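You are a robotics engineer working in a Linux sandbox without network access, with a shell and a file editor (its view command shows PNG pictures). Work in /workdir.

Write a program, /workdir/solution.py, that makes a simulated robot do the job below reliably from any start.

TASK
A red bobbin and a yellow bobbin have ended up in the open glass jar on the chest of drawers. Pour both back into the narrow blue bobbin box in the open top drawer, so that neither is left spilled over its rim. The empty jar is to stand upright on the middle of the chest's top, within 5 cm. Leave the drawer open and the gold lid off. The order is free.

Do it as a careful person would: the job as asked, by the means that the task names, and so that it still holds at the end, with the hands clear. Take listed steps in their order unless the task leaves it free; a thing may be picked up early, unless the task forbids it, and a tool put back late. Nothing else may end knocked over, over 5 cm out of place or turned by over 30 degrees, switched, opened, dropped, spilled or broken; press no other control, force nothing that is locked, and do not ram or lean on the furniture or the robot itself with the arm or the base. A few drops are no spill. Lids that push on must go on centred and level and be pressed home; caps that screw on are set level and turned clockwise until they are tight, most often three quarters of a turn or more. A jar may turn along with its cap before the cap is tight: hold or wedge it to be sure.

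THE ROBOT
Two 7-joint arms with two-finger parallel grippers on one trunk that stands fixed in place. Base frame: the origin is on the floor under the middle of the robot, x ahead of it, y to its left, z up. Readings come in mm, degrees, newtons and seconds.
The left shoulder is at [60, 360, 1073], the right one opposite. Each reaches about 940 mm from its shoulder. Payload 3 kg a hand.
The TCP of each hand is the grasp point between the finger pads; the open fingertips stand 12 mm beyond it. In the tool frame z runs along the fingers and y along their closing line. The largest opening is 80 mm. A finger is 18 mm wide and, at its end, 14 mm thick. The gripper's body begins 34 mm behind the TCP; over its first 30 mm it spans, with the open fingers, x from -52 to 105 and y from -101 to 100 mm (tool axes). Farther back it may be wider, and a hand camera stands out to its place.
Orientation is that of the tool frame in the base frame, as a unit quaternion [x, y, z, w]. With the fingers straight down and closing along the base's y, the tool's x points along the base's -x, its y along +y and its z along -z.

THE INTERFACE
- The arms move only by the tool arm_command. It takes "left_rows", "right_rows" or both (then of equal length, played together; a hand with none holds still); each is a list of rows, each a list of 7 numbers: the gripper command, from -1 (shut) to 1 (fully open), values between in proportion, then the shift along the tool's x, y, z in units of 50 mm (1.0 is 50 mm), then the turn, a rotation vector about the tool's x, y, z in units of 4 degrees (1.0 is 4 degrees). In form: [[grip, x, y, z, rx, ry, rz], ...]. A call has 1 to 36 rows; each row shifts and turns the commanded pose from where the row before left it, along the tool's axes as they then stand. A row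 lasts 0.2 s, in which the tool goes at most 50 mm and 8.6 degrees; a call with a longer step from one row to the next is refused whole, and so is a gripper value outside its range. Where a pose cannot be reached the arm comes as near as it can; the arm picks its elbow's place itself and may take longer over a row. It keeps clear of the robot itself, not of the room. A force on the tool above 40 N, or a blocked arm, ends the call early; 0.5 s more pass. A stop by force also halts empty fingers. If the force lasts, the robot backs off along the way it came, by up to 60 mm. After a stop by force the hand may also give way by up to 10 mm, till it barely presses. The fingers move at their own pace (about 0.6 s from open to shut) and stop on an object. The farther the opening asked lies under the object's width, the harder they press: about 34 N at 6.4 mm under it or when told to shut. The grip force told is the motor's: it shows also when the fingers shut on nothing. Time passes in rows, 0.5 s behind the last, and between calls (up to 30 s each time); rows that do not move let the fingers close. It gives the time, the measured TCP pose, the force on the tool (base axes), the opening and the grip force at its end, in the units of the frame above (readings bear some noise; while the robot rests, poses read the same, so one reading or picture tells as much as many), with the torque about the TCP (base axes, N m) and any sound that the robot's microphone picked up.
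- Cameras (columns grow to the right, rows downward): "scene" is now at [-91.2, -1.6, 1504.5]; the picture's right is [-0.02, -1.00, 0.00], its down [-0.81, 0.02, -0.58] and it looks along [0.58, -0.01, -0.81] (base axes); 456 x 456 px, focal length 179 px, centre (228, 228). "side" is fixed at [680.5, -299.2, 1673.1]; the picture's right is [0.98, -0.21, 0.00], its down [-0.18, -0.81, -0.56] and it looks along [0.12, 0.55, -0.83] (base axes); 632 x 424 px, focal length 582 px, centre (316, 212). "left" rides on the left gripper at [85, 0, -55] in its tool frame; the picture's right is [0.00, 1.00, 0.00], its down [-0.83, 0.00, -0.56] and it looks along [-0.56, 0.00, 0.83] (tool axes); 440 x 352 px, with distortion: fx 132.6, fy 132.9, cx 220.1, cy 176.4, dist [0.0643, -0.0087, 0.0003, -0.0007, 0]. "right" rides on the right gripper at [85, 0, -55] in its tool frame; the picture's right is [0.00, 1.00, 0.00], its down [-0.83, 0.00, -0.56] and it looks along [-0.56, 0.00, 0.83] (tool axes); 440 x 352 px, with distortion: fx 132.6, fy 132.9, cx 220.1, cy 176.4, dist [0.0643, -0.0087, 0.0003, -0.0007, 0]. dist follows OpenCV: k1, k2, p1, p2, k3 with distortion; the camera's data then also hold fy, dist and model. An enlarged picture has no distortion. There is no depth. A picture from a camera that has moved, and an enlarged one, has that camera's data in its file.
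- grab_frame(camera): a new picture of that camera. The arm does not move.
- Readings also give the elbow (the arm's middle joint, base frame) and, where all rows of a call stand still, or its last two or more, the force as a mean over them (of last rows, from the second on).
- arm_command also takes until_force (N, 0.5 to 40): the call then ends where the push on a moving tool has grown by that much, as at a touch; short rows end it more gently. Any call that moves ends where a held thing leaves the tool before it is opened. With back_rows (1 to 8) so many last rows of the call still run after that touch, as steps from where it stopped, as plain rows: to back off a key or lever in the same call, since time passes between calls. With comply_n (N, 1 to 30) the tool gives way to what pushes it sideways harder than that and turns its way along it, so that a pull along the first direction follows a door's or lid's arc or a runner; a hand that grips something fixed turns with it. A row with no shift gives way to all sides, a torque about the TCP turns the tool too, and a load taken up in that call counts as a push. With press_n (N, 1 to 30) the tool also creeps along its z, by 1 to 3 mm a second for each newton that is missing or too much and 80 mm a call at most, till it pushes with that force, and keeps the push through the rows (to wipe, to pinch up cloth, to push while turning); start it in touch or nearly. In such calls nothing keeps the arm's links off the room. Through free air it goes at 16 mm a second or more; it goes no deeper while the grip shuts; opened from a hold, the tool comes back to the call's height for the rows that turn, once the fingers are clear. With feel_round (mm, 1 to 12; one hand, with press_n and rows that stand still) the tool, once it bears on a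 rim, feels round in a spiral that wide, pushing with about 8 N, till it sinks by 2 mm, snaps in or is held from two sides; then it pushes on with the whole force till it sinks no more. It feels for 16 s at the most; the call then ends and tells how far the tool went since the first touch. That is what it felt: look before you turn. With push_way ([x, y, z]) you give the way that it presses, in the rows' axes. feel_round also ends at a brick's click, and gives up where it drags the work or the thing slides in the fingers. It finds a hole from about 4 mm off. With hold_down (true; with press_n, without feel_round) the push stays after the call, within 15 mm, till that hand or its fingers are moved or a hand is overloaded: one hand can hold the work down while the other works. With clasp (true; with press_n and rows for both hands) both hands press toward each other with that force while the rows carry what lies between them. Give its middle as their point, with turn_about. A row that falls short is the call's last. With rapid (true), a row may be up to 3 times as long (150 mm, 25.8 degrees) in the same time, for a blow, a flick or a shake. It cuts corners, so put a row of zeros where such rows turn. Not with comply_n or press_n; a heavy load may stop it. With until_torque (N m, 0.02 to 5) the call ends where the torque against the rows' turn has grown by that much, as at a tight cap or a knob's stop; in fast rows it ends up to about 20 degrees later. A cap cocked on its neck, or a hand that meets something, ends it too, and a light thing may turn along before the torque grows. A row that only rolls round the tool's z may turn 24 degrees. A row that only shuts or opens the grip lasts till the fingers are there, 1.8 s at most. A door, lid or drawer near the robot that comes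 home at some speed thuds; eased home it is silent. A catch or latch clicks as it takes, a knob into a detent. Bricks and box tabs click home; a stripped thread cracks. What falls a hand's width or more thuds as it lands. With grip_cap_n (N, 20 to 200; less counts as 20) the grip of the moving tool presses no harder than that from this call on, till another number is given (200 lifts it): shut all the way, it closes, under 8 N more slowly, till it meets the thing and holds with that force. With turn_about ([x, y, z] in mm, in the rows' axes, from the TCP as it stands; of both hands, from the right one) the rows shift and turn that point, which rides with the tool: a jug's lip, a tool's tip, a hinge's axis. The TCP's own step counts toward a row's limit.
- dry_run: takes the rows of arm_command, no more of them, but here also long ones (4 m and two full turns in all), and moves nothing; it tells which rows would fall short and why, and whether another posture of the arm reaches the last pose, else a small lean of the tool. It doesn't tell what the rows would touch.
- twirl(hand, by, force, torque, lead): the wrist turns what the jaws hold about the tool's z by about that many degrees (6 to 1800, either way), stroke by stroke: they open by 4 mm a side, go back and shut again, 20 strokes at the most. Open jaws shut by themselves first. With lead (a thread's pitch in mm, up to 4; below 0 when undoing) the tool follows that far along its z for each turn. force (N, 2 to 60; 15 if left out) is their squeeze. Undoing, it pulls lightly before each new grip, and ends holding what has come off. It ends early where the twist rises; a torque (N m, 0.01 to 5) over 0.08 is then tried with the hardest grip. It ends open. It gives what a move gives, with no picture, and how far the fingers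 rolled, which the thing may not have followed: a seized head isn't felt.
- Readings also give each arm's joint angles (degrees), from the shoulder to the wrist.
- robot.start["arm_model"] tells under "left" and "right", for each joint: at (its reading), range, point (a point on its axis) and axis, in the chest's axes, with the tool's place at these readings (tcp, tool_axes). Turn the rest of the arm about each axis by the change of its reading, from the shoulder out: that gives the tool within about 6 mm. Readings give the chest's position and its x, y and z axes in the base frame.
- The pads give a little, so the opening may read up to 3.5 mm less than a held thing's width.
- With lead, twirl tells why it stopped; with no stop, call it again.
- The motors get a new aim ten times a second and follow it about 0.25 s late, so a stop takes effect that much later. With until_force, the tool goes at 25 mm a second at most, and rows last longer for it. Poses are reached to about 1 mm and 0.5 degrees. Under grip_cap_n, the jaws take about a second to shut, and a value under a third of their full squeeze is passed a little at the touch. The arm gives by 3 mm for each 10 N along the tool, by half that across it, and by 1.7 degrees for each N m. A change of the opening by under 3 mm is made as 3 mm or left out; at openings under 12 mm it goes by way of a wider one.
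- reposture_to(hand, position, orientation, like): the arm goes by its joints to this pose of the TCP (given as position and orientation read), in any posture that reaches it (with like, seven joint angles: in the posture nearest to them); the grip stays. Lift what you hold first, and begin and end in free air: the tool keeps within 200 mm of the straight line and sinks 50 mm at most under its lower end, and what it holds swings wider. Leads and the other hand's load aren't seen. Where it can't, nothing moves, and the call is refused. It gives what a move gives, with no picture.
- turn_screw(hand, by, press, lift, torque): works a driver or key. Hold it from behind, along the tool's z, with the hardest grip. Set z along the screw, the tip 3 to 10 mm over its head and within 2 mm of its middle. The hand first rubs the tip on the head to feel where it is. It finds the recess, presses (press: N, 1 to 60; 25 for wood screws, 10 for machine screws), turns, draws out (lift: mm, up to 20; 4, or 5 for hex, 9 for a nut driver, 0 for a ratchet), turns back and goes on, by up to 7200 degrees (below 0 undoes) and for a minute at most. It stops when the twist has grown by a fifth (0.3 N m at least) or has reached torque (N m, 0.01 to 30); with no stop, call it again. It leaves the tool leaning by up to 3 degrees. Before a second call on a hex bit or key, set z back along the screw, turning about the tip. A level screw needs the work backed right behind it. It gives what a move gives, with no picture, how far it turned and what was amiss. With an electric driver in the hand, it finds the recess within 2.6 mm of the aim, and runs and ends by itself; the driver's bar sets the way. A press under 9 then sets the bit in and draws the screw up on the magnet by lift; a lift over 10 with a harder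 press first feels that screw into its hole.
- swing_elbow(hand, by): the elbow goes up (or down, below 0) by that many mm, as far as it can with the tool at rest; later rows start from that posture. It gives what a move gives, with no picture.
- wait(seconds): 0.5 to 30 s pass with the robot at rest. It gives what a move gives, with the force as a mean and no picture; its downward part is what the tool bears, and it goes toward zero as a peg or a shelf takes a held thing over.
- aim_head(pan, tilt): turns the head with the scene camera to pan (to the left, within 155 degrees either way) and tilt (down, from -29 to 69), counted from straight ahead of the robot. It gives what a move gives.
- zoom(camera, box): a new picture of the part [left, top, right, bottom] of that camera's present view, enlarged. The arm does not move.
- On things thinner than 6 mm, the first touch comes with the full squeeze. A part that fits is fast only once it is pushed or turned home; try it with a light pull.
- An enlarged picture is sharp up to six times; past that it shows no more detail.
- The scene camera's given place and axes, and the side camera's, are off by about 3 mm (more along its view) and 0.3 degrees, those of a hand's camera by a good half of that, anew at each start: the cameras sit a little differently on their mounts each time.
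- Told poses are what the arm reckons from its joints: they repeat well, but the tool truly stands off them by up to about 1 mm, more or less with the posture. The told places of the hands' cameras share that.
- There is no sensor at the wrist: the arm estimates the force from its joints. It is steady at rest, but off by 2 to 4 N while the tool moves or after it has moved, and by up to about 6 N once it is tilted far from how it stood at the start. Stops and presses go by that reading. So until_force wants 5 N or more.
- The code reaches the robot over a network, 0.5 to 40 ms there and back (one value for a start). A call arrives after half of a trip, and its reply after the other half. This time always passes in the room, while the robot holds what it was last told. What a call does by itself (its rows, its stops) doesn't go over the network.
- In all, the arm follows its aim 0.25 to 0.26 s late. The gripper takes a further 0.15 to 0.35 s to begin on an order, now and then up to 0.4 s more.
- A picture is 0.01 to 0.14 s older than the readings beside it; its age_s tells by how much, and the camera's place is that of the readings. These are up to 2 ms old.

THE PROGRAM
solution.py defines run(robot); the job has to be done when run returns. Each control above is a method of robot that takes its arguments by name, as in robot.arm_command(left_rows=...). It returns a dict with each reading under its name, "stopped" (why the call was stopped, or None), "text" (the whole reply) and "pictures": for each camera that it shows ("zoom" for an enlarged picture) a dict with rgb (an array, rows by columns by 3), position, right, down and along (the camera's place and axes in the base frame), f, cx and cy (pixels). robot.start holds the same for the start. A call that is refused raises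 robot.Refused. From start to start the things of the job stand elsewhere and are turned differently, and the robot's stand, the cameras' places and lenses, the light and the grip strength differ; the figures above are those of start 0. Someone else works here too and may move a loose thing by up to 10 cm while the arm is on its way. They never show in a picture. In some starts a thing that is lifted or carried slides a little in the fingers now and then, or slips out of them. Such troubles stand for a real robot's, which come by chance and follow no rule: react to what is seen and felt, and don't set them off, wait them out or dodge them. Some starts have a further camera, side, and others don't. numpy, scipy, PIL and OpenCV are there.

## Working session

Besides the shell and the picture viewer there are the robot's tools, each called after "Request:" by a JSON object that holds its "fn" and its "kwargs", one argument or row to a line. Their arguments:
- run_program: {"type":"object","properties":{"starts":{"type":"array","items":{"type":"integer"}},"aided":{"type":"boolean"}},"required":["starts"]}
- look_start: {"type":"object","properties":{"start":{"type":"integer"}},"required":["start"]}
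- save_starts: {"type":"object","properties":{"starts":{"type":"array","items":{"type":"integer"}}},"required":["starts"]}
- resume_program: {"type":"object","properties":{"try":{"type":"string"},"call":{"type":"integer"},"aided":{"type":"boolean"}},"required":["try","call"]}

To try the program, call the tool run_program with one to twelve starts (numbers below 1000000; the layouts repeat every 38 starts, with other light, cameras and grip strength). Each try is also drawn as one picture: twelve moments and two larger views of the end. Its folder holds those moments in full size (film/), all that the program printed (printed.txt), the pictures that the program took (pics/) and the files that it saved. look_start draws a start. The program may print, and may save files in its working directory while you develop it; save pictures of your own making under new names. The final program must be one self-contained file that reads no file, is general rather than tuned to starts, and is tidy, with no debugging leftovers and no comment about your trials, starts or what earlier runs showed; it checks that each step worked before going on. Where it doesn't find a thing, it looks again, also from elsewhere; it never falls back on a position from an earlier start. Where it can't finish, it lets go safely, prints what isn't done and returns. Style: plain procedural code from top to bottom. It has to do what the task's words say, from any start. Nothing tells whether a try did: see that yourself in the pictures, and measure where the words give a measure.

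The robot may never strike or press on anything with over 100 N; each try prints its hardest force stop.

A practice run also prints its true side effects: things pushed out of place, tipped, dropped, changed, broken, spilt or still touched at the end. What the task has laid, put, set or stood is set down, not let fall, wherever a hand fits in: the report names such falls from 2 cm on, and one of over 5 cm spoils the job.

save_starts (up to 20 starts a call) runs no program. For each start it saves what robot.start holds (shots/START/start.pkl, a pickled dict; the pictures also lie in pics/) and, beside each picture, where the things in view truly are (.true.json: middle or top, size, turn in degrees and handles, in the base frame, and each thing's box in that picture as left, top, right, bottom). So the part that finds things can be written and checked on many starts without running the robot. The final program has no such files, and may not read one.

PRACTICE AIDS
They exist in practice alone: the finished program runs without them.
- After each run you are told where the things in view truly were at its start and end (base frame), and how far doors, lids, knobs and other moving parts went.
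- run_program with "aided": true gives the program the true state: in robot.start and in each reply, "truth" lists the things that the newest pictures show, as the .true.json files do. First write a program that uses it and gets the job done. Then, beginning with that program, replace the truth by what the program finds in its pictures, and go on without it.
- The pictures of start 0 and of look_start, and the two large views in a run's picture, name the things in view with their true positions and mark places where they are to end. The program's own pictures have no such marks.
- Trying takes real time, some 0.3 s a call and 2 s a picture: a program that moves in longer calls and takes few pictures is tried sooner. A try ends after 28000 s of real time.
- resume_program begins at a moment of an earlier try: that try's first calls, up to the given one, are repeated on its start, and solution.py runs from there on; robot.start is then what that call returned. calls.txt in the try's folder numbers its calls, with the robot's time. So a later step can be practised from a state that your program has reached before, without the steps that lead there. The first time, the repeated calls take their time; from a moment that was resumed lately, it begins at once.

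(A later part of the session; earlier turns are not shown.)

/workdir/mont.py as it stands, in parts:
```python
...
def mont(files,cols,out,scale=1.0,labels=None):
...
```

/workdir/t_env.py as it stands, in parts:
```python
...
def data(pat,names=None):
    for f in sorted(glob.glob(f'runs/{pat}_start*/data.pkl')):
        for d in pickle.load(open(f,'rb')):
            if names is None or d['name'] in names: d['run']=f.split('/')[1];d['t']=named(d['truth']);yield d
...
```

```bash
cd /workdir && ls && cat mk.sh && cat parts/a_head.py parts/b_geom.py
```

```text
dev.py
feas.py
kin.py
mk.sh
mont.py
ov.py
parts
pics
runs
shots
solution.py
start0
summ.py
sur.py
t_ch.py
t_dbg.py
t_env.py
t_grasp.py
t_grasp2.py
t_p2.py
t_plan.py
t_real.py
t_s0.py
t_s1.py
t_s2.py
t_s3.py
t_seed.py
t_v1.py
t_v2.py
t_v3.py
tab.py
tri.py
v
wf.py
#!/bin/bash
cat parts/a_head.py parts/b_geom.py parts/c_plan.py parts/e_move.py "$@" > solution.py
"""Pour the two bobbins from the jar into the blue box in the drawer, and stand the jar mid-top.

Lengths are in mm and angles in degrees. A pose is (position, rotation matrix).
"""
import cv2
import numpy as np
from scipy.ndimage import map_coordinates
from scipy.optimize import differential_evolution
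from scipy.spatial.transform import Rotation

UP = np.array([0.0, 0.0, 1.0])

# The chest. Its frame lies on the floor under the middle of its top, x toward the wall behind it.
TOP_Z, TOP_UNDER_Z, TOP_HALF = 850.0, 828.0, np.array([210.0, 350.0])
DRAWER_Z = 635.0
FURNITURE = np.array([                    # blocks, as lowest and highest corner
    [-210, -350, 828, 210, 350, 850],     # top
    [-146, -350, 0, 210, 350, 828],       # drawer's back and carcass
    [-511, -335, 600, -485, 335, 827],    # drawer's front
    [-511, 292, 600, 0, 310, 772],        # drawer's sides with their rails
    [-511, -310, 600, 0, -292, 772],
    [-1500, 440, 0, 300, 900, 2500],      # wall and sill on the left
    [140, -900, 990, 600, 900, 2500],     # sill and window behind
], float)

# The box: half its outer and inner length and width, its floor and its rim.
BOX_OUT, BOX_IN = np.array([57.5, 31.0]), np.array([53.0, 27.0])
BOX_FLOOR_Z, BOX_RIM_Z = 638.0, 651.0
BOX_RIM = np.array([(x, side * 29, BOX_RIM_Z) for side in (-1, 1) for x in np.linspace(-55, 55, 21)]
                   + [(side * 55, y, BOX_RIM_Z) for side in (-1, 1) for y in np.linspace(-24, 24, 10)])

# The jar. Its frame lies in the middle of its mouth, z out of the mouth.
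JAR_HEIGHT, JAR_RADIUS, NECK_RADIUS = 93.0, 36.0, 28.0
RING_DEPTH, RING_RADIUS = 15.2, 29.1
GRASP_PITCH, GRASP_MOUTH = 4.0, np.array([5.0, 0.0, 39.6])
JAR_DEPTHS, JAR_RADII = [0, 10, 13, 17, 28, 93], [28, 28, 31, 31, 36, 36]

# The hand and wrist as balls (x, y, z, radius) in the tool frame.
HAND_BALLS = np.array(
    [(0, 0, -135, 46), (0, 0, -170, 46), (0, 0, -207, 50), (0, 0, -243, 48), (35, 35, -128, 26),
     (52, 52, -125, 22), (0, 60, -130, 26), (0, 85, -122, 20), (0, -60, -128, 14),
     (92, 0, -66, 21), (62, 0, -84, 12), (-36, 0, -62, 18), (-36, 0, -84, 18)]
    + [(0, y, -55, 22) for y in (-78, -50, -18, 18, 50, 78)]
    + [(0, y, -97, 31) for y in (-72, -36, 36, 72)]
    + [(0, y, z, r) for y, z, r in ((88, -48, 15), (-88, -48, 15), (42, 3, 11), (-42, 3, 11))], float)
# The forearm and elbow as balls (back from the wrist, aside, radius).
ARM_BALLS = np.array([(0, -5, 50), (0, 35, 52), (0, 80, 52), (50, 82, 45), (100, 78, 42), (150, 50, 52),
                      (200, 10, 60), (260, 0, 62), (320, 0, 66)], float)
ELBOW_RADIUS = 115.0

POUR_TILTS = (102.0, 110.0, 118.0, 134.0, 144.0)
# Where the jar is turned to its heading and the elbow is set: in free air, well out from the shoulder.
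STATION, STATION_TILT = np.array([690.0, 300.0, 940.0]), 75.0
# The arm's postures there for a heading of 90, from elbow up to elbow well in.
ELBOW_UP = np.array([41.0, 25, -38, 108, 17, 53, -94])
ELBOW_IN = np.array([75.0, 78, -92, 103, 78, 88, -124])


# ---------------------------------------------------------------- geometry

def turn(heading, tilt=0.0, roll=0.0):
    """Rotation matrices for turns about z, the new y and the new z; the angles may be arrays."""
    angles = np.stack(np.broadcast_arrays(heading, tilt, roll), -1)
    return Rotation.from_euler("ZYZ", angles, degrees=True).as_matrix()


def apply(rotation, vector):
    return np.einsum("...ij,...j->...i", rotation, vector)


def flip(rotation):
    return np.swapaxes(rotation, -1, -2)


def to_base(place, points):
    """Points given in the frame of a thing that stands at place = (x, y, yaw)."""
    return np.asarray(points, float) @ turn(place[2]).T + [place[0], place[1], 0]


def from_base(place, points):
    return (np.asarray(points, float) - [place[0], place[1], 0]) @ turn(place[2])


def tool_for(jar, hold):
    """The tool's pose that puts the jar at a pose; hold is the jar's pose in the tool frame."""
    rotation = jar[1] @ hold[1].T
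    return jar[0] - apply(rotation, hold[0]), rotation


def jar_at(tool, hold):
    return tool[0] + apply(tool[1], hold[0]), tool[1] @ hold[1]


def block_gap(points, low, high):
    """Signed distance of points from an upright block."""
    beyond = np.maximum(low - points, points - high)
    return np.sqrt((np.maximum(beyond, 0) ** 2).sum(-1)) + np.minimum(beyond.max(-1), 0)


# ---------------------------------------------------------------- the arm's model

def arm_model(start):
    """The left arm's joints and tool in the base frame."""
    told = start["arm_model"]["left"]
    origin, axes = np.array(start["chest position"]), np.array(start["chest axes"])
    return {"at": np.array(told["at"]), "range": np.array(told["range"]),
            "point": np.array(told["point"]) @ axes + origin, "axis": np.array(told["axis"]) @ axes,
            "tcp": np.array(told["tcp"]) @ axes + origin, "tool": (np.array(told["tool_axes"]) @ axes).T}


def arm_links(arm, joints):
    """For rows of joint angles: the tool's pose, and a point on and the direction of each axis."""
    rotation, shift, points, axes = np.eye(3), np.zeros(3), [], []
    for k, (point, axis) in enumerate(zip(arm["point"], arm["axis"])):
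        step = Rotation.from_rotvec(np.outer(joints[:, k] - arm["at"][k], axis), degrees=True).as_matrix()
        shift = shift + apply(rotation, point - step @ point)
        rotation = rotation @ step
        points.append(rotation @ point + shift)
        axes.append(rotation @ axis)
    return (rotation @ arm["tcp"] + shift, rotation @ arm["tool"]), np.stack(points, 1), np.stack(axes, 1)


def arm_follow(arm, joints, tool, rounds=2):
    """The joint angles after a short move to a tool pose, made with the least joint motion."""
    for _ in range(rounds):
        (position, rotation), points, axes = arm_links(arm, joints)
        jacobian = np.concatenate([np.cross(axes, position[:, None] - points) / 1000, axes], 2)
        error = np.hstack([(tool[0] - position) / 1000, Rotation.from_matrix(tool[1] @ flip(rotation)).as_rotvec()])
        weights = np.linalg.solve(flip(jacobian) @ jacobian + 2e-4 * np.eye(6), error[..., None])
        joints = joints + np.degrees(jacobian @ weights)[..., 0]
    return joints


def arm_gaps(arm, joints, tool, hold, chest, box):
    """The least gap to the furniture, the least gap to the box and the drawer's floor, and the
    joints' least margin (lessened where the tool falls short), for rows of joint angles."""
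    (position, rotation), points, axes = arm_links(arm, joints)
    hand = position[:, None] + HAND_BALLS[:, :3] @ flip(rotation)
    forearm = points[:, 4:5] + ARM_BALLS[:, :1] * axes[:, 4:5] - ARM_BALLS[:, 1:2] * axes[:, 5:6]
    mouth, jar_axes = jar_at((position, rotation), hold)
    jar = mouth[:, None] - np.array([[18], [45], [70]]) * jar_axes[:, None, :, 2]
    balls = from_base(chest, np.concatenate([hand, forearm, jar, points[:, 3:4]], 1))
    radii = np.r_[HAND_BALLS[:, 3], ARM_BALLS[:, 2], 34, 39, 42, ELBOW_RADIUS]
    furniture = np.min([block_gap(balls, block[:3], block[3:]) for block in FURNITURE], 0) - radii

    over_box = block_gap(from_base(box, hand), np.r_[-BOX_OUT, 0], np.r_[BOX_OUT, BOX_RIM_Z])
    hand_low = np.minimum(over_box, hand[..., 2] - DRAWER_Z) - HAND_BALLS[:, 3]
    rim = (to_base(box, BOX_RIM) - mouth[:, None]) @ jar_axes
    depth = -rim[..., 2]
    jar_low = np.maximum(np.hypot(rim[..., 0], rim[..., 1]) - np.interp(depth, JAR_DEPTHS, JAR_RADII),
                         np.maximum(-depth, depth - JAR_HEIGHT))

    margin = np.minimum(joints - arm["range"][:, 0], arm["range"][:, 1] - joints).min(1)
    short = np.linalg.norm(position - tool[0], axis=1)
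    return furniture.min(1), np.minimum(hand_low.min(1), jar_low.min(1)), margin - np.maximum(short - 3, 0)
```

```bash
cd /workdir && cat parts/c_plan.py parts/d_vision.py
```

```text
# ---------------------------------------------------------------- planning the pour
# The jar's state is a row (lip x, y, z, heading, tilt, roll): the lip is the lowest point of the
# mouth, the heading is the way it pours, and the roll turns the hand about the jar's axis.

def jar_pose(state):
    state = np.asarray(state, float)
    heading, tilt, roll = state[..., 3], state[..., 4], state[..., 5]
    return state[..., :3] - NECK_RADIUS * turn(heading, tilt)[..., 0], turn(heading, tilt, roll)


def blend(states, counts):
    """The states on straight lines between the given ones, so many on each line, without the first."""
    return [a + (b - a) * k / n for a, b, n in zip(states, states[1:], counts) for k in range(1, n + 1)]


def pour_states(choice, chest, box):
    """For rows of the pour's free numbers: the states of the way into the drawer, and of the pour.

    The lip draws back as the jar tilts, so that the second bobbin doesn't land on the first.
    """
    heading, roll_0, roll_1, along_0, across_0, along_1, across_1, z_mid, z_early, z_late, back, _ = choice.T
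    same = np.ones(len(choice))
    pour = []
    for tilt, share, early, late in zip(POUR_TILTS, (0, 0, 0, 1, 1), (1, 0.5, 0, 0, 0), (0, 0, 0, 0, 1)):
        lip = to_base(box, np.c_[along_0 + (along_1 - along_0) * share, across_0 + (across_1 - across_0) * share,
                                 z_mid + z_early * early + z_late * late])
        roll = roll_0 + (roll_1 - roll_0) * (tilt - POUR_TILTS[0]) / np.ptp(POUR_TILTS)
        pour.append(np.c_[lip, heading, tilt * same, roll])
    low = np.c_[pour[0][:, :3] - np.outer(back, turn(chest[2])[:, 0]) + 40 * UP, heading, 85 * same, roll_0]
    high = np.c_[low[:, :2], STATION[2] * same, heading, STATION_TILT * same, 0 * same]
    return [np.c_[np.outer(same, STATION), high[:, 3:]], high, low], pour


def station_posture(choice, arm, hold, station):
    """The joint angles at the station with the elbow as far in as each choice wants it."""
    joints = ELBOW_UP + np.outer(choice[:, -1], ELBOW_IN - ELBOW_UP)
    joints[:, 6] += choice[:, 0] - 90
    return arm_follow(arm, joints, tool_for(jar_pose(station), hold), rounds=3)


def pour_gaps(choice, arm, hold, chest, box):
    """The least gaps and joint margin along the whole pour of each choice."""
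    way_in, pour = pour_states(choice, chest, box)
    joints, gaps = station_posture(choice, arm, hold, way_in[0]), []
    for state in blend(way_in + pour, [3, 6, 3, 1, 1, 2, 1]):
        tool = tool_for(jar_pose(state), hold)
        joints = arm_follow(arm, joints, tool)
        gaps.append(arm_gaps(arm, joints, tool, hold, chest, box))
    return np.min(gaps, 0)


def landing(choice, box):
    """For each choice: how far inside the box the bobbins land, how far the first and the second
    can run before they meet its wall, and how far the lip draws away between them."""
    way = turn(choice[:, 0] - box[2])[:, :2, 0]
    lips = choice[:, 3:5], choice[:, 5:7]
    inside = np.min([BOX_IN - np.abs(lip + ahead * way) for lip in lips for ahead in (8, 24)], (0, 2))
    runs = [((BOX_IN - lip * np.sign(way)) / (np.abs(way) + 1e-6)).min(1) for lip in lips]
    drift = lips[1] - lips[0]
    return inside, *runs, np.linalg.norm(drift, axis=1) - np.maximum((drift * way).sum(1), 0)


def plan_pour(arm, hold, chest, box, near=None):
    """Search for the pour that lands the bobbins most safely and keeps the arm clear; with near,
    only among pours much like that one."""
    def cost(choices):
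        choice = choices.T
        furniture, low, joint = pour_gaps(choice, arm, hold, chest, box)
        inside, first_run, second_run, drift = landing(choice, box)
        lacks = [(22 - furniture) / 4, 12 - furniture, (5 - low) * 1.5, (16 - joint) / 3, (21 - inside) / 3,
                 12 - inside, (72 - first_run) / 8, (60 - second_run) / 10, (20 - drift) / 8]
        height = choice[:, 7] - BOX_FLOOR_Z + 0.3 * choice[:, 8] + 0.1 * choice[:, 9]
        return sum(np.maximum(lack, 0) ** 2 for lack in lacks) + height / 2.5 + np.abs(choice[:, 1] - choice[:, 2]) / 50

    bounds = np.array([(45, 290), (-70, 70), (-70, 70), (-42, 42), (-17, 17), (-42, 42), (-17, 17),
                       (BOX_FLOOR_Z + 8, BOX_FLOOR_Z + 45), (0, 25), (0, 35), (-30, 110), (0, 1)], float)
    if near is None:
        regions = [np.vstack([headings, bounds[1:]]) for headings in ((45, 110), (110, 190), (190, 290))]
    else:
        reach = [8, 10, 10, 10, 5, 10, 5, 25, 10, 20, 15, 0]
        regions = [np.clip(near[:, None] + np.outer(reach, [-1, 1]), bounds[:, :1], bounds[:, 1:])]
    found = [differential_evolution(cost, region, strategy="randtobest1bin", popsize=10, maxiter=60 if near is None else 30,
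                                    x0=near, tol=0, mutation=(0.4, 0.9), recombination=0.9, polish=False,
                                    vectorized=True, updating="deferred", seed=0) for region in regions]
    return min(found, key=lambda result: result.fun).x


# ---------------------------------------------------------------- seeing

def tinted(picture):
    """The picture with two maps of colour that don't depend on brightness: warm and gold."""
    red, green, blue = np.moveaxis(np.log(cv2.GaussianBlur(np.float32(picture["rgb"]), (0, 0), 0.7) + 12), -1, 0)
    return {**picture, "position": np.array(picture["position"]), "warm": red - (green + blue) / 2, "gold": green - blue}


def sample(view, tint, points):
    """The tint where each point shows in the view; nan where it doesn't show."""
    x, y, z = np.moveaxis((points - view["position"]) @ np.transpose([view["right"], view["down"], view["along"]]), -1, 0)
    x, y = x / np.maximum(z, 1e-3), y / np.maximum(z, 1e-3)
    k1, k2 = view.get("dist", [0, 0])[:2]
    square = np.minimum(x * x + y * y, 4)
    stretch = 1 + k1 * square + k2 * square ** 2
    pixels = [view["cy"] - 0.5 + view.get("fy", view["f"]) * y * stretch, view["cx"] - 0.5 + view["f"] * x * stretch]
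    return map_coordinates(view[tint], pixels, order=1, cval=np.nan)


def unit(vectors):
    return vectors / np.linalg.norm(vectors, axis=-1, keepdims=True)


def contrast(difference, full):
    """The mean of differences in tint, each as a share of a full one; what doesn't show counts as none."""
    return np.tanh(np.nan_to_num(difference) / full).mean(-1)


def search(score, middle, spans, steps, rounds=5):
    """The numbers with the best score within spans of the middle, and that score; coarse to fine."""
    middle, spans, steps = (np.array(numbers, float) for numbers in (middle, spans, steps))
    for _ in range(rounds + 1):
        lines = [np.linspace(-span, span, 1 + 2 * round(span / step)) for span, step in zip(spans, steps)]
        grid = middle + np.stack(np.meshgrid(*lines), -1).reshape(-1, len(middle))
        scores = np.concatenate([score(part) for part in np.array_split(grid, 1 + len(grid) // 2000)])
        middle, spans, steps = grid[scores.argmax()], np.minimum(spans, steps), steps / 2
    return middle, scores.max()


def block_score(view, places, half, low, high, width, full):
    """How much warmer (full < 0: cooler) than its surround an upright block is at each place (x, y, yaw)."""
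    share = np.linspace(-0.85, 0.85, 12)
    corners = np.vstack([np.c_[share, np.ones(12)], np.c_[np.ones(12), share]])
    corners = np.c_[np.vstack([corners, -corners]), np.zeros(48)]
    axes = flip(turn(places[:, 2]))
    points = np.c_[places[:, :2], np.zeros(len(places))][:, None] + corners * [*half, 0] @ axes
    outward = np.trunc(corners) @ axes
    points[..., 2] = np.where(((view["position"] - points) * outward).sum(-1) > 0, low, high)
    back = view["position"] - points
    across = unit(np.cross(np.cross(UP, outward), back)) * (width + 1.3 * np.linalg.norm(back, axis=-1, keepdims=True) / view["f"])
    return contrast(sample(view, "warm", points - across) - sample(view, "warm", points + across), full)


def ring_score(view, mouths, axes):
    """How well the jar's gold ring shows for each pose of the jar."""
    radial = turn(np.arange(0, 360, 10.0))[:, :, 0]
    points = mouths[:, None] + (RING_RADIUS * radial - RING_DEPTH * UP) @ flip(axes)
    across = unit(np.cross(np.cross(UP, radial) @ flip(axes), view["position"] - points))
    tint = [sample(view, "gold", points + offset * across) for offset in (-6, -1, 1, 6)]
    return contrast((tint[1] + tint[2]) / 2 - np.maximum(tint[0], tint[3]), 0.4)


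def find_chest(views):
    def score(width):
        return lambda places: np.mean([block_score(view, places, TOP_HALF, TOP_UNDER_Z, TOP_Z, width, 0.2) for view in views], 0)
    rough, _ = search(score(12), (880, 290, 0), (200, 180, 12), (20, 20, 4), rounds=1)
    return search(score(0), rough, (16, 16, 3), (4, 4, 1))


def find_box(view, middle, spans):
    def score(width):
        return lambda places: block_score(view, places, BOX_OUT, DRAWER_Z, BOX_RIM_Z, width, -0.12)
    rough, _ = search(score(7), (*middle[:2], 0), (*spans, 84), (12, 12, 14), rounds=1)
    return search(score(0), rough, (9, 9, 9), (3, 3, 3))


def find_jar(view, middle, spans):
    def score(spots):
        return ring_score(view, np.c_[spots, np.full(len(spots), TOP_Z + JAR_HEIGHT)], np.eye(3))
    return search(score, middle[:2], spans, (3, 3), rounds=3)


def hold_with(slide):
    """The jar's pose in the tool frame, for rows of its slide (x, y, z, pitch) about the TCP from the grasp."""
    rotation = turn(0, GRASP_PITCH + 90 + slide[..., 3], 180) @ turn(0)
    rotation = flip(rotation)
    return apply(rotation, GRASP_MOUTH) + slide[..., :3], rotation


def find_hold(view, tool):
    def score(slides):
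        return ring_score(view, *jar_at(tool, hold_with(slides)))
    return search(score, (0, 0, 0, 0), (24, 3, 15, 32), (3, 3, 3, 8), rounds=4)
```

```bash
cd /workdir && cat parts/e_move.py parts/z_aided.py; cat t_env.py; cat summ.py
```

```text
# ---------------------------------------------------------------- moving

OPEN, SHUT = 1.0, -1.0


def tool_pose(reading, hand="left"):
    return np.array(reading[hand + "_position"], float), Rotation.from_quat(reading[hand + "_orientation"]).as_matrix()


def rows_through(pose, poses, grip, step, spin):
    """Rows that lead from a pose through others, at most step mm and spin degrees a row."""
    rows = []
    for goal in poses:
        shift, twist = goal[0] - pose[0], Rotation.from_matrix(pose[1].T @ goal[1]).as_rotvec(degrees=True)
        count = int(max(1, np.ceil(np.linalg.norm(shift) / step - 0.1), np.ceil(np.linalg.norm(twist) / spin - 0.1)))
        for k in range(count):
            axes = pose[1] @ Rotation.from_rotvec(twist * k / count, degrees=True).as_matrix()
            rows.append([grip, *(shift @ axes / count / 50).tolist(), *(twist / count / 4).tolist()])
        pose = goal
    return rows


def move(robot, reading, poses, grip, step=35.0, spin=6.0, hand="left", **options):
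    """Move the tool through the poses and give the last reading; a stop ends the move."""
    rows = rows_through(tool_pose(reading, hand), poses, grip, step, spin)
    for first in range(0, len(rows), 36):
        reading = robot.arm_command(**{hand + "_rows": rows[first:first + 36]}, **options)
        if reading["stopped"]:
            break
    return reading


def carry(robot, reading, hold, states, **pace):
    """Move the held jar from the first of the states through the others."""
    counts = [int(1 + np.abs(b - a)[3:].max() // 10) for a, b in zip(states, states[1:])]
    return move(robot, reading, [tool_for(jar_pose(state), hold) for state in blend(states, counts)], SHUT, **pace)


def take_posture(robot, pose, joints):
    return robot.reposture_to(hand="left", position=pose[0].tolist(),
                              orientation=Rotation.from_matrix(pose[1]).as_quat().tolist(), like=list(map(float, joints)))


def swing_to(robot, reading, pose, joints):
    """Take another posture at a pose, in steps so that the tool stays near it."""
    now = np.array(reading["left_joint angles"])
    for between in blend([now, joints], [int(1 + np.abs(joints - now).max() // 25)]):
        reading = take_posture(robot, pose, between)
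    return reading


POP,IT,SEED,STRAT=10,50,0,'randtobest1bin';DEBUG=False
np.set_printoptions(precision=1,suppress=True,linewidth=200)
import pickle,builtins
def hold_for(a):
    R0=turn(0,90+a,180)
    gh=max(52*np.cos(np.radians(a))-50*np.sin(np.radians(a))+5,40)
    t=np.array([-5,0,gh-93])
    return (-R0.T@t,R0.T)
class Stop(Exception): pass
def run(robot):
    try: run2(robot)
    except Stop: pass
def run2(robot):
    LOG=open("log.txt","w")
    def print(*a): builtins.print(*a,file=LOG,flush=True)
    r=robot.start;arm=arm_model(r)
    def tr(r):
        return {x['name']+('_t' if 'top' in x else ''):x for x in r['truth']}
    t=tr(r);D=[];bob=[]
    chest=np.r_[t['cloth chest top_t']['top'][:2],0];box=np.r_[t['bobbin box']['centre'][:2],t['bobbin box']['yaw']]
    def log(n):
        snd=[l for l in r['text'].split('\n') if not l.startswith(('left','right','time','chest','head'))]
        print(n,r['time'],r['stopped'],np.array(r['left_joint angles']),r['left_force'],r['left_opening'],r['left_finger_force'],snd)
        if r['stopped'] and n!='down':
            builtins.print(n,r['stopped']);look('stop');robot.wait(seconds=2);look('stop2');z=robot.grab_frame(camera='scene');print(z['truth']);raise Stop
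    def look(n):
        nonlocal t,bob
        z=robot.grab_frame(camera='left');t.update(tr(z));T=tool_pose(r);M=jar_at(T,hold)
        D.append(dict(name=n,pic=z['pictures']['left'],truth=z['truth'],tool=T,opening=r['left_opening']));pickle.dump(D,open('data.pkl','wb'))
        b=np.r_[t['bobbin box']['centre'][:2],t['bobbin box']['yaw']]
        bob=[x for x in z['truth'] if x['name']=='thread bobbin' and x['centre'][2]<660]
        print('   ',n,'jar',(np.array(t['button jar']['centre'])-M[0])@M[1]+[0,0,46.5],t['button jar']['tilt'],'box',b,[(((np.array(x['centre'])-M[0])@M[1]).round().tolist() if x['centre'][2]>=660 else ('B',(from_base(b,x['centre'])).round().tolist()),x['tilt']) for x in z['truth'] if x['name']=='thread bobbin'])
    hold=hold_for(4)
    x=plan_pour(arm,hold,chest,box)[None];print(x,np.ravel(pour_margins(x,arm,hold,chest,box)))
    r=move(robot,r,[(np.array([380,-420,1200.]),tool_pose(r,'right')[1])],OPEN,step=45,hand='right')
    look('survey')
    beta=30;d=turn(beta)[:,0]
    J=np.r_[t['button jar']['centre'][:2],943];J0=J
    S0=np.r_[J+28*d,beta,0,0]
    r=take_posture(robot,tool_for(jar_pose(S0+np.r_[-120*d+60*UP,0,0,0]),hold),[50,30,-10,125,-105,70,-28]);log('pre')
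    look('pre');J=np.r_[t['button jar']['centre'][:2],943];S0=np.r_[J+28*d,beta,0,0]
    if np.abs(J-J0).max()>3:
        builtins.print('jar moved by pre',J-J0);J0=J
        r=move(robot,r,[tool_for(jar_pose(S0+np.r_[-120*d+60*UP,0,0,0]),hold)],OPEN);look('pre')
    r=move(robot,r,[tool_for(jar_pose(S0+np.r_[-65*d,0,0,0]),hold)],OPEN);log('near')
    look('near');J=np.r_[t['button jar']['centre'][:2],943];S0=np.r_[J+28*d,beta,0,0]
    if np.abs(J-J0).max()>3:
        builtins.print('jar moved by near',J-J0);J0=J
        r=move(robot,r,[tool_for(jar_pose(S0+np.r_[-65*d,0,0,0]),hold)],OPEN);look('near')
    r=move(robot,r,[tool_for(jar_pose(S0),hold)],OPEN,step=10);log('at');look('at')
    r=robot.arm_command(left_rows=[[SHUT,0,0,0,0,0,0]]*2);log('shut')
    S1=S0+[0,0,40,0,0,0]
    r=carry(robot,r,hold,[S0,S1],step=10);log('lift');look('lift')
    way,pour=[[s[0] for s in L] for L in pour_states(x,chest,box)]
    mid=np.r_[STATION[:2],990,60,45,0]
    r=carry(robot,r,hold,[S1,mid,way[0]]);log('station');q_up=np.array(r['left_joint angles']);look('station')
    b2=np.r_[t['bobbin box']['centre'][:2],t['bobbin box']['yaw']]
    if np.abs(b2-box).max()>3:
        builtins.print('box moved by station',b2-box);box=b2;x=plan_pour(arm,hold,chest,box)[None];old=way[0]
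        way,pour=[[s[0] for s in L] for L in pour_states(x,chest,box)];r=carry(robot,r,hold,[old,way[0]])
    q=station_posture(x,arm,hold,way[0][None]);T0=tool_for(jar_pose(way[0]),hold)
    r=swing_to(robot,r,T0,q[0]);log('swung')
    r=carry(robot,r,hold,way[:2]);log('high');look('high')
    r=carry(robot,r,hold,way[1:]);log('low');look('low')
    b2=np.r_[t['bobbin box']['centre'][:2],t['bobbin box']['yaw']]
    if np.abs(b2-box).max()>3: builtins.print('box moved by low',b2-box);raise Stop
    r=carry(robot,r,hold,way[-1:]+pour[:2],step=12,spin=3);log('100')
    r=carry(robot,r,hold,pour[1:],step=6,spin=1.5);log('142');look('142')
    S=pour[-1]+[0,0,3,0,0,0];dd=np.r_[turn(S[3])[:,0],0,0,0]
    for amp in (4,5,6,8):
        if len(bob)==2: break
        r=move(robot,r,[tool_for(jar_pose(s),hold) for s in [S+amp*dd,S-amp*dd]*3+[S]],SHUT);log('shake');look('shake%d'%amp)
    r=carry(robot,r,hold,[pour[-1]]+[s+[0,0,12,0,0,0] for s in pour[::-1]],step=12,spin=4);log('back');look('back')
    r=carry(robot,r,hold,[pour[0]+[0,0,12,0,0,0],way[-1]]);log('low2');look('low2')
    r=carry(robot,r,hold,way[::-1]);log('station')
    r=swing_to(robot,r,T0,q_up);log('swung')
    G=np.r_[chest[:2]+28*d[:2],943,beta,0,0]
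    r=carry(robot,r,hold,[way[0],mid,G+[0,0,40,0,0,0]]);log('over');look('over')
    r=carry(robot,r,hold,[G+[0,0,40,0,0,0],G+[0,0,12,0,0,0]]);log('over')
    r=carry(robot,r,hold,[G+[0,0,12,0,0,0],G-[0,0,8,0,0,0]],step=2,until_force=6);log('down')
    r=robot.arm_command(left_rows=[[OPEN,0,0,0,0,0,0]]*2)
    T=tool_pose(r)
    r=move(robot,r,[(T[0]-60*d,T[1]),(T[0]-100*d+80*UP,T[1])],OPEN,step=15);log('end');look('end')
import numpy as np,pickle,glob,json,re,time
from scipy.ndimage import map_coordinates
exec(''.join(open(f'parts/{p}.py').read() for p in ('a_head','b_geom','c_plan','d_vision','e_move')))
from dev import load,truth
np.set_printoptions(precision=2,suppress=True,linewidth=200)
def named(T): return {x['name']+('_t' if 'top' in x else ''):x for x in T}
def data(pat,names=None):
    for f in sorted(glob.glob(f'runs/{pat}_start*/data.pkl')):
        for d in pickle.load(open(f,'rb')):
            if names is None or d['name'] in names: d['run']=f.split('/')[1];d['t']=named(d['truth']);yield d
def wrap(a): return (a+90)%180-90
import sys,glob,re
for f in sorted(sum([glob.glob(f'runs/{a}_start*/log.txt') for a in sys.argv[1:]],[]),key=lambda f:(f[5:8],int(re.findall(r'start(\d+)',f)[0]))):
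    L=open(f).read().split('\n');looks=[l.split() for l in L if l.startswith('    ')]
    out=f.split('/')[1]+' '
    for l in L:
        if l.startswith('    '):
            n=l.split()[0]
            if n=='142' or n.startswith('shake'): out+=f"{n}:{l.count(chr(39)+'B')} "
            if n in('low','over'): out+=n+' '+re.sub(r'\s+',' ',l[l.index('jar')+4:l.index(' box')])+' '
            if n=='low2': out+=l[l.index('[((') if '[((' in l else l.index('[(['):].replace("'B', ",'').replace('.0','')+' '
    print(out)
```

```bash
cd /workdir && ls runs | tail -30; ls runs/008_start17; ls runs/008_start17/pics | head -50; cat mont.py; cat dev.py; cat shots/0/pics/*scene*.true.json | head -80; nproc
```

```text
003_start0
004_start0
005_start0
005_start1
005_start10
006_start2
006_start3
006_start4
006_start5
006_start6
006_start7
006_start8
006_start9
007_start4
008_start11
008_start12
008_start13
008_start14
008_start15
008_start16
008_start17
008_start18
008_start19
008_start20
008_start21
008_start22
009_start20
calls.txt
data.pkl
film
film.png
log.txt
pics
printed.txt
solution.py
000_left.json
000_left.png
000_right.json
000_right.png
000_scene.json
000_scene.png
000_side.json
000_side.png
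003_left.json
003_left.png
005_left.json
005_left.png
007_left.json
007_left.png
010_left.json
010_left.png
013_left.json
013_left.png
016_left.json
016_left.png
023_left.json
023_left.png
025_left.json
025_left.png
030_left.json
030_left.png
032_left.json
032_left.png
034_left.json
034_left.png
037_left.json
037_left.png
039_left.json
039_left.png
042_left.json
042_left.png
044_left.json
044_left.png
053_left.json
053_left.png
059_left.json
059_left.png
import sys,cv2,numpy as np
def mont(files,cols,out,scale=1.0,labels=None):
    ims=[cv2.imread(f) if isinstance(f,str) else f for f in files]
    h=max(i.shape[0] for i in ims);w=max(i.shape[1] for i in ims)
    rows=(len(ims)+cols-1)//cols
    M=np.zeros((rows*h,cols*w,3),np.uint8)
    for k,i in enumerate(ims):
        r,c=divmod(k,cols)
        M[r*h:r*h+i.shape[0],c*w:c*w+i.shape[1]]=i
        if labels: cv2.putText(M,str(labels[k]),(c*w+4,r*h+16),0,0.55,(0,255,255),2)
    if scale!=1: M=cv2.resize(M,None,fx=scale,fy=scale,interpolation=cv2.INTER_AREA if scale<1 else cv2.INTER_CUBIC)
    cv2.imwrite(out,M)
if __name__=='__main__':
    out=sys.argv[1];cols=int(sys.argv[2]);sc=float(sys.argv[3]);fs=sys.argv[4:]
    mont(fs,cols,out,sc,[f.split('/')[-1][:-4] for f in fs])
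import json,cv2,numpy as np,pickle,glob
def load(f):
    f=f[:-4] if f.endswith('.png') else f
    c=json.load(open(f+'.json'))
    for k in ('position','right','down','along','dist'):
        if k in c: c[k]=np.array(c[k],float)
    c['rgb']=cv2.imread(f+'.png')[:,:,::-1].copy()
    return c
def proj(c,P):
    d=np.asarray(P,float)-c['position']
    z=d@c['along'];x=d@c['right']/z;y=d@c['down']/z
    if 'dist' in c:
        k1,k2,p1,p2,k3=c['dist'];r2=x*x+y*y;s=1+k1*r2+k2*r2*r2+k3*r2**3
        x,y=x*s+2*p1*x*y+p2*(r2+2*x*x),y*s+p1*(r2+2*y*y)+2*p2*x*y
    return np.stack([c['cx']+c['f']*x,c['cy']+c.get('fy',c['f'])*y],-1)
def ray(c,uv):
    uv=np.asarray(uv,float).reshape(-1,2)
    K=np.array([[c['f'],0,c['cx']],[0,c.get('fy',c['f']),c['cy']],[0,0,1]])
    n=cv2.undistortPoints(uv[:,None],K,c.get('dist')).reshape(-1,2)
    return n[:,:1]*c['right']+n[:,1:]*c['down']+c['along']
def hit(c,uv,val,ax=2):
    d=ray(c,uv);t=(val-c['position'][ax])/d[:,ax]
    return c['position']+d*t[:,None]
def big(c,s):
    return cv2.resize(c['rgb'][:,:,::-1],None,fx=s,fy=s,interpolation=cv2.INTER_CUBIC)
def line(im,c,P,s,col=(0,255,0),closed=False):
    uv=proj(c,P)*s
    cv2.polylines(im,[np.round((uv-0.5)*16).astype(np.int32)],closed,col,1,cv2.LINE_AA,4)
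def circ(cx,cy,z,r,n=72):
    a=np.linspace(0,2*np.pi,n)
    return np.stack([cx+r*np.cos(a),cy+r*np.sin(a),np.full(n,z)],1)
def truth(s):
    th={}
    for f in glob.glob(f'shots/{s}/pics/*.true.json'):
        for x in json.load(open(f))['things']:
            th[x['name']+('_t' if 'top' in x else '')]=x
    return th
{"time_s": 0.0, "things": [{"name": "button jar", "centre": [700.0, 108.0, 896.0], "size": [72.0, 72.0, 93.0], "yaw": -90.0, "tilt": 0, "foot_top_z": [850.0, 943.0], "box": [198, 166, 213, 184]}, {"name": "bobbin box", "top": [568.0, 292.0, 638.0], "size": [106.0, 54.0], "yaw": 93.0}, {"name": "cloth chest top", "top": [798.0, 270.0, 850.0], "size": [688.0, 408.0], "yaw": -90.0}, {"name": "thread bobbin", "centre": [700.0, 121.0, 860.0], "size": [20.0, 20.0, 12.0], "yaw": -90.0, "tilt": 0, "foot_top_z": [854.0, 865.0]}, {"name": "bobbin box", "centre": [568.0, 292.0, 643.0], "size": [115.0, 62.0, 16.0], "yaw": 93.0, "tilt": 0, "foot_top_z": [635.0, 651.0], "box": [167, 219, 188, 230]}, {"name": "thread bobbin", "centre": [700.0, 95.0, 860.0], "size": [20.0, 20.0, 12.0], "yaw": -90.0, "tilt": 0, "foot_top_z": [854.0, 865.0]}, {"name": "jar lid", "centre": [800.0, -12.0, 857.0], "size": [61.0, 61.0, 15.0], "yaw": -90.0, "tilt": 0, "foot_top_z": [850.0, 865.0], "box": [222, 166, 233, 174]}]}2
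```

View /workdir/start0/pics/000_side.png

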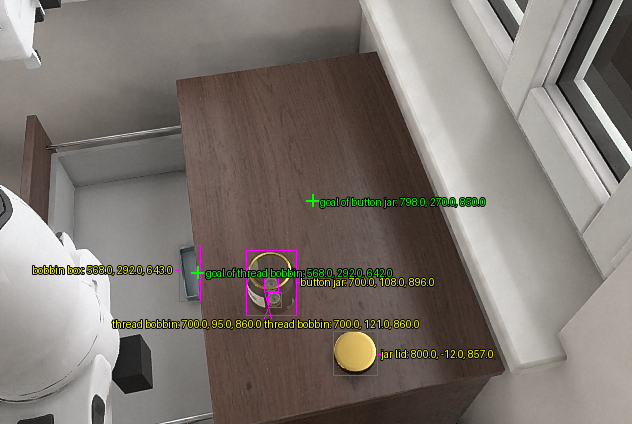

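```bash
cd /workdir && cat > t_m.py <<'E'
from t_env import *
from mont import mont
import sys
ims=[];lab=[]
for d in data('008'):
    if d['run']=='008_start17':
        ims.append(d['pic']['rgb'][:,:,::-1].copy());lab.append(d['name'])
mont(ims,4,'v/m.png',1.0,lab)
E
python3 t_m.py
```

```text
(no output)
```

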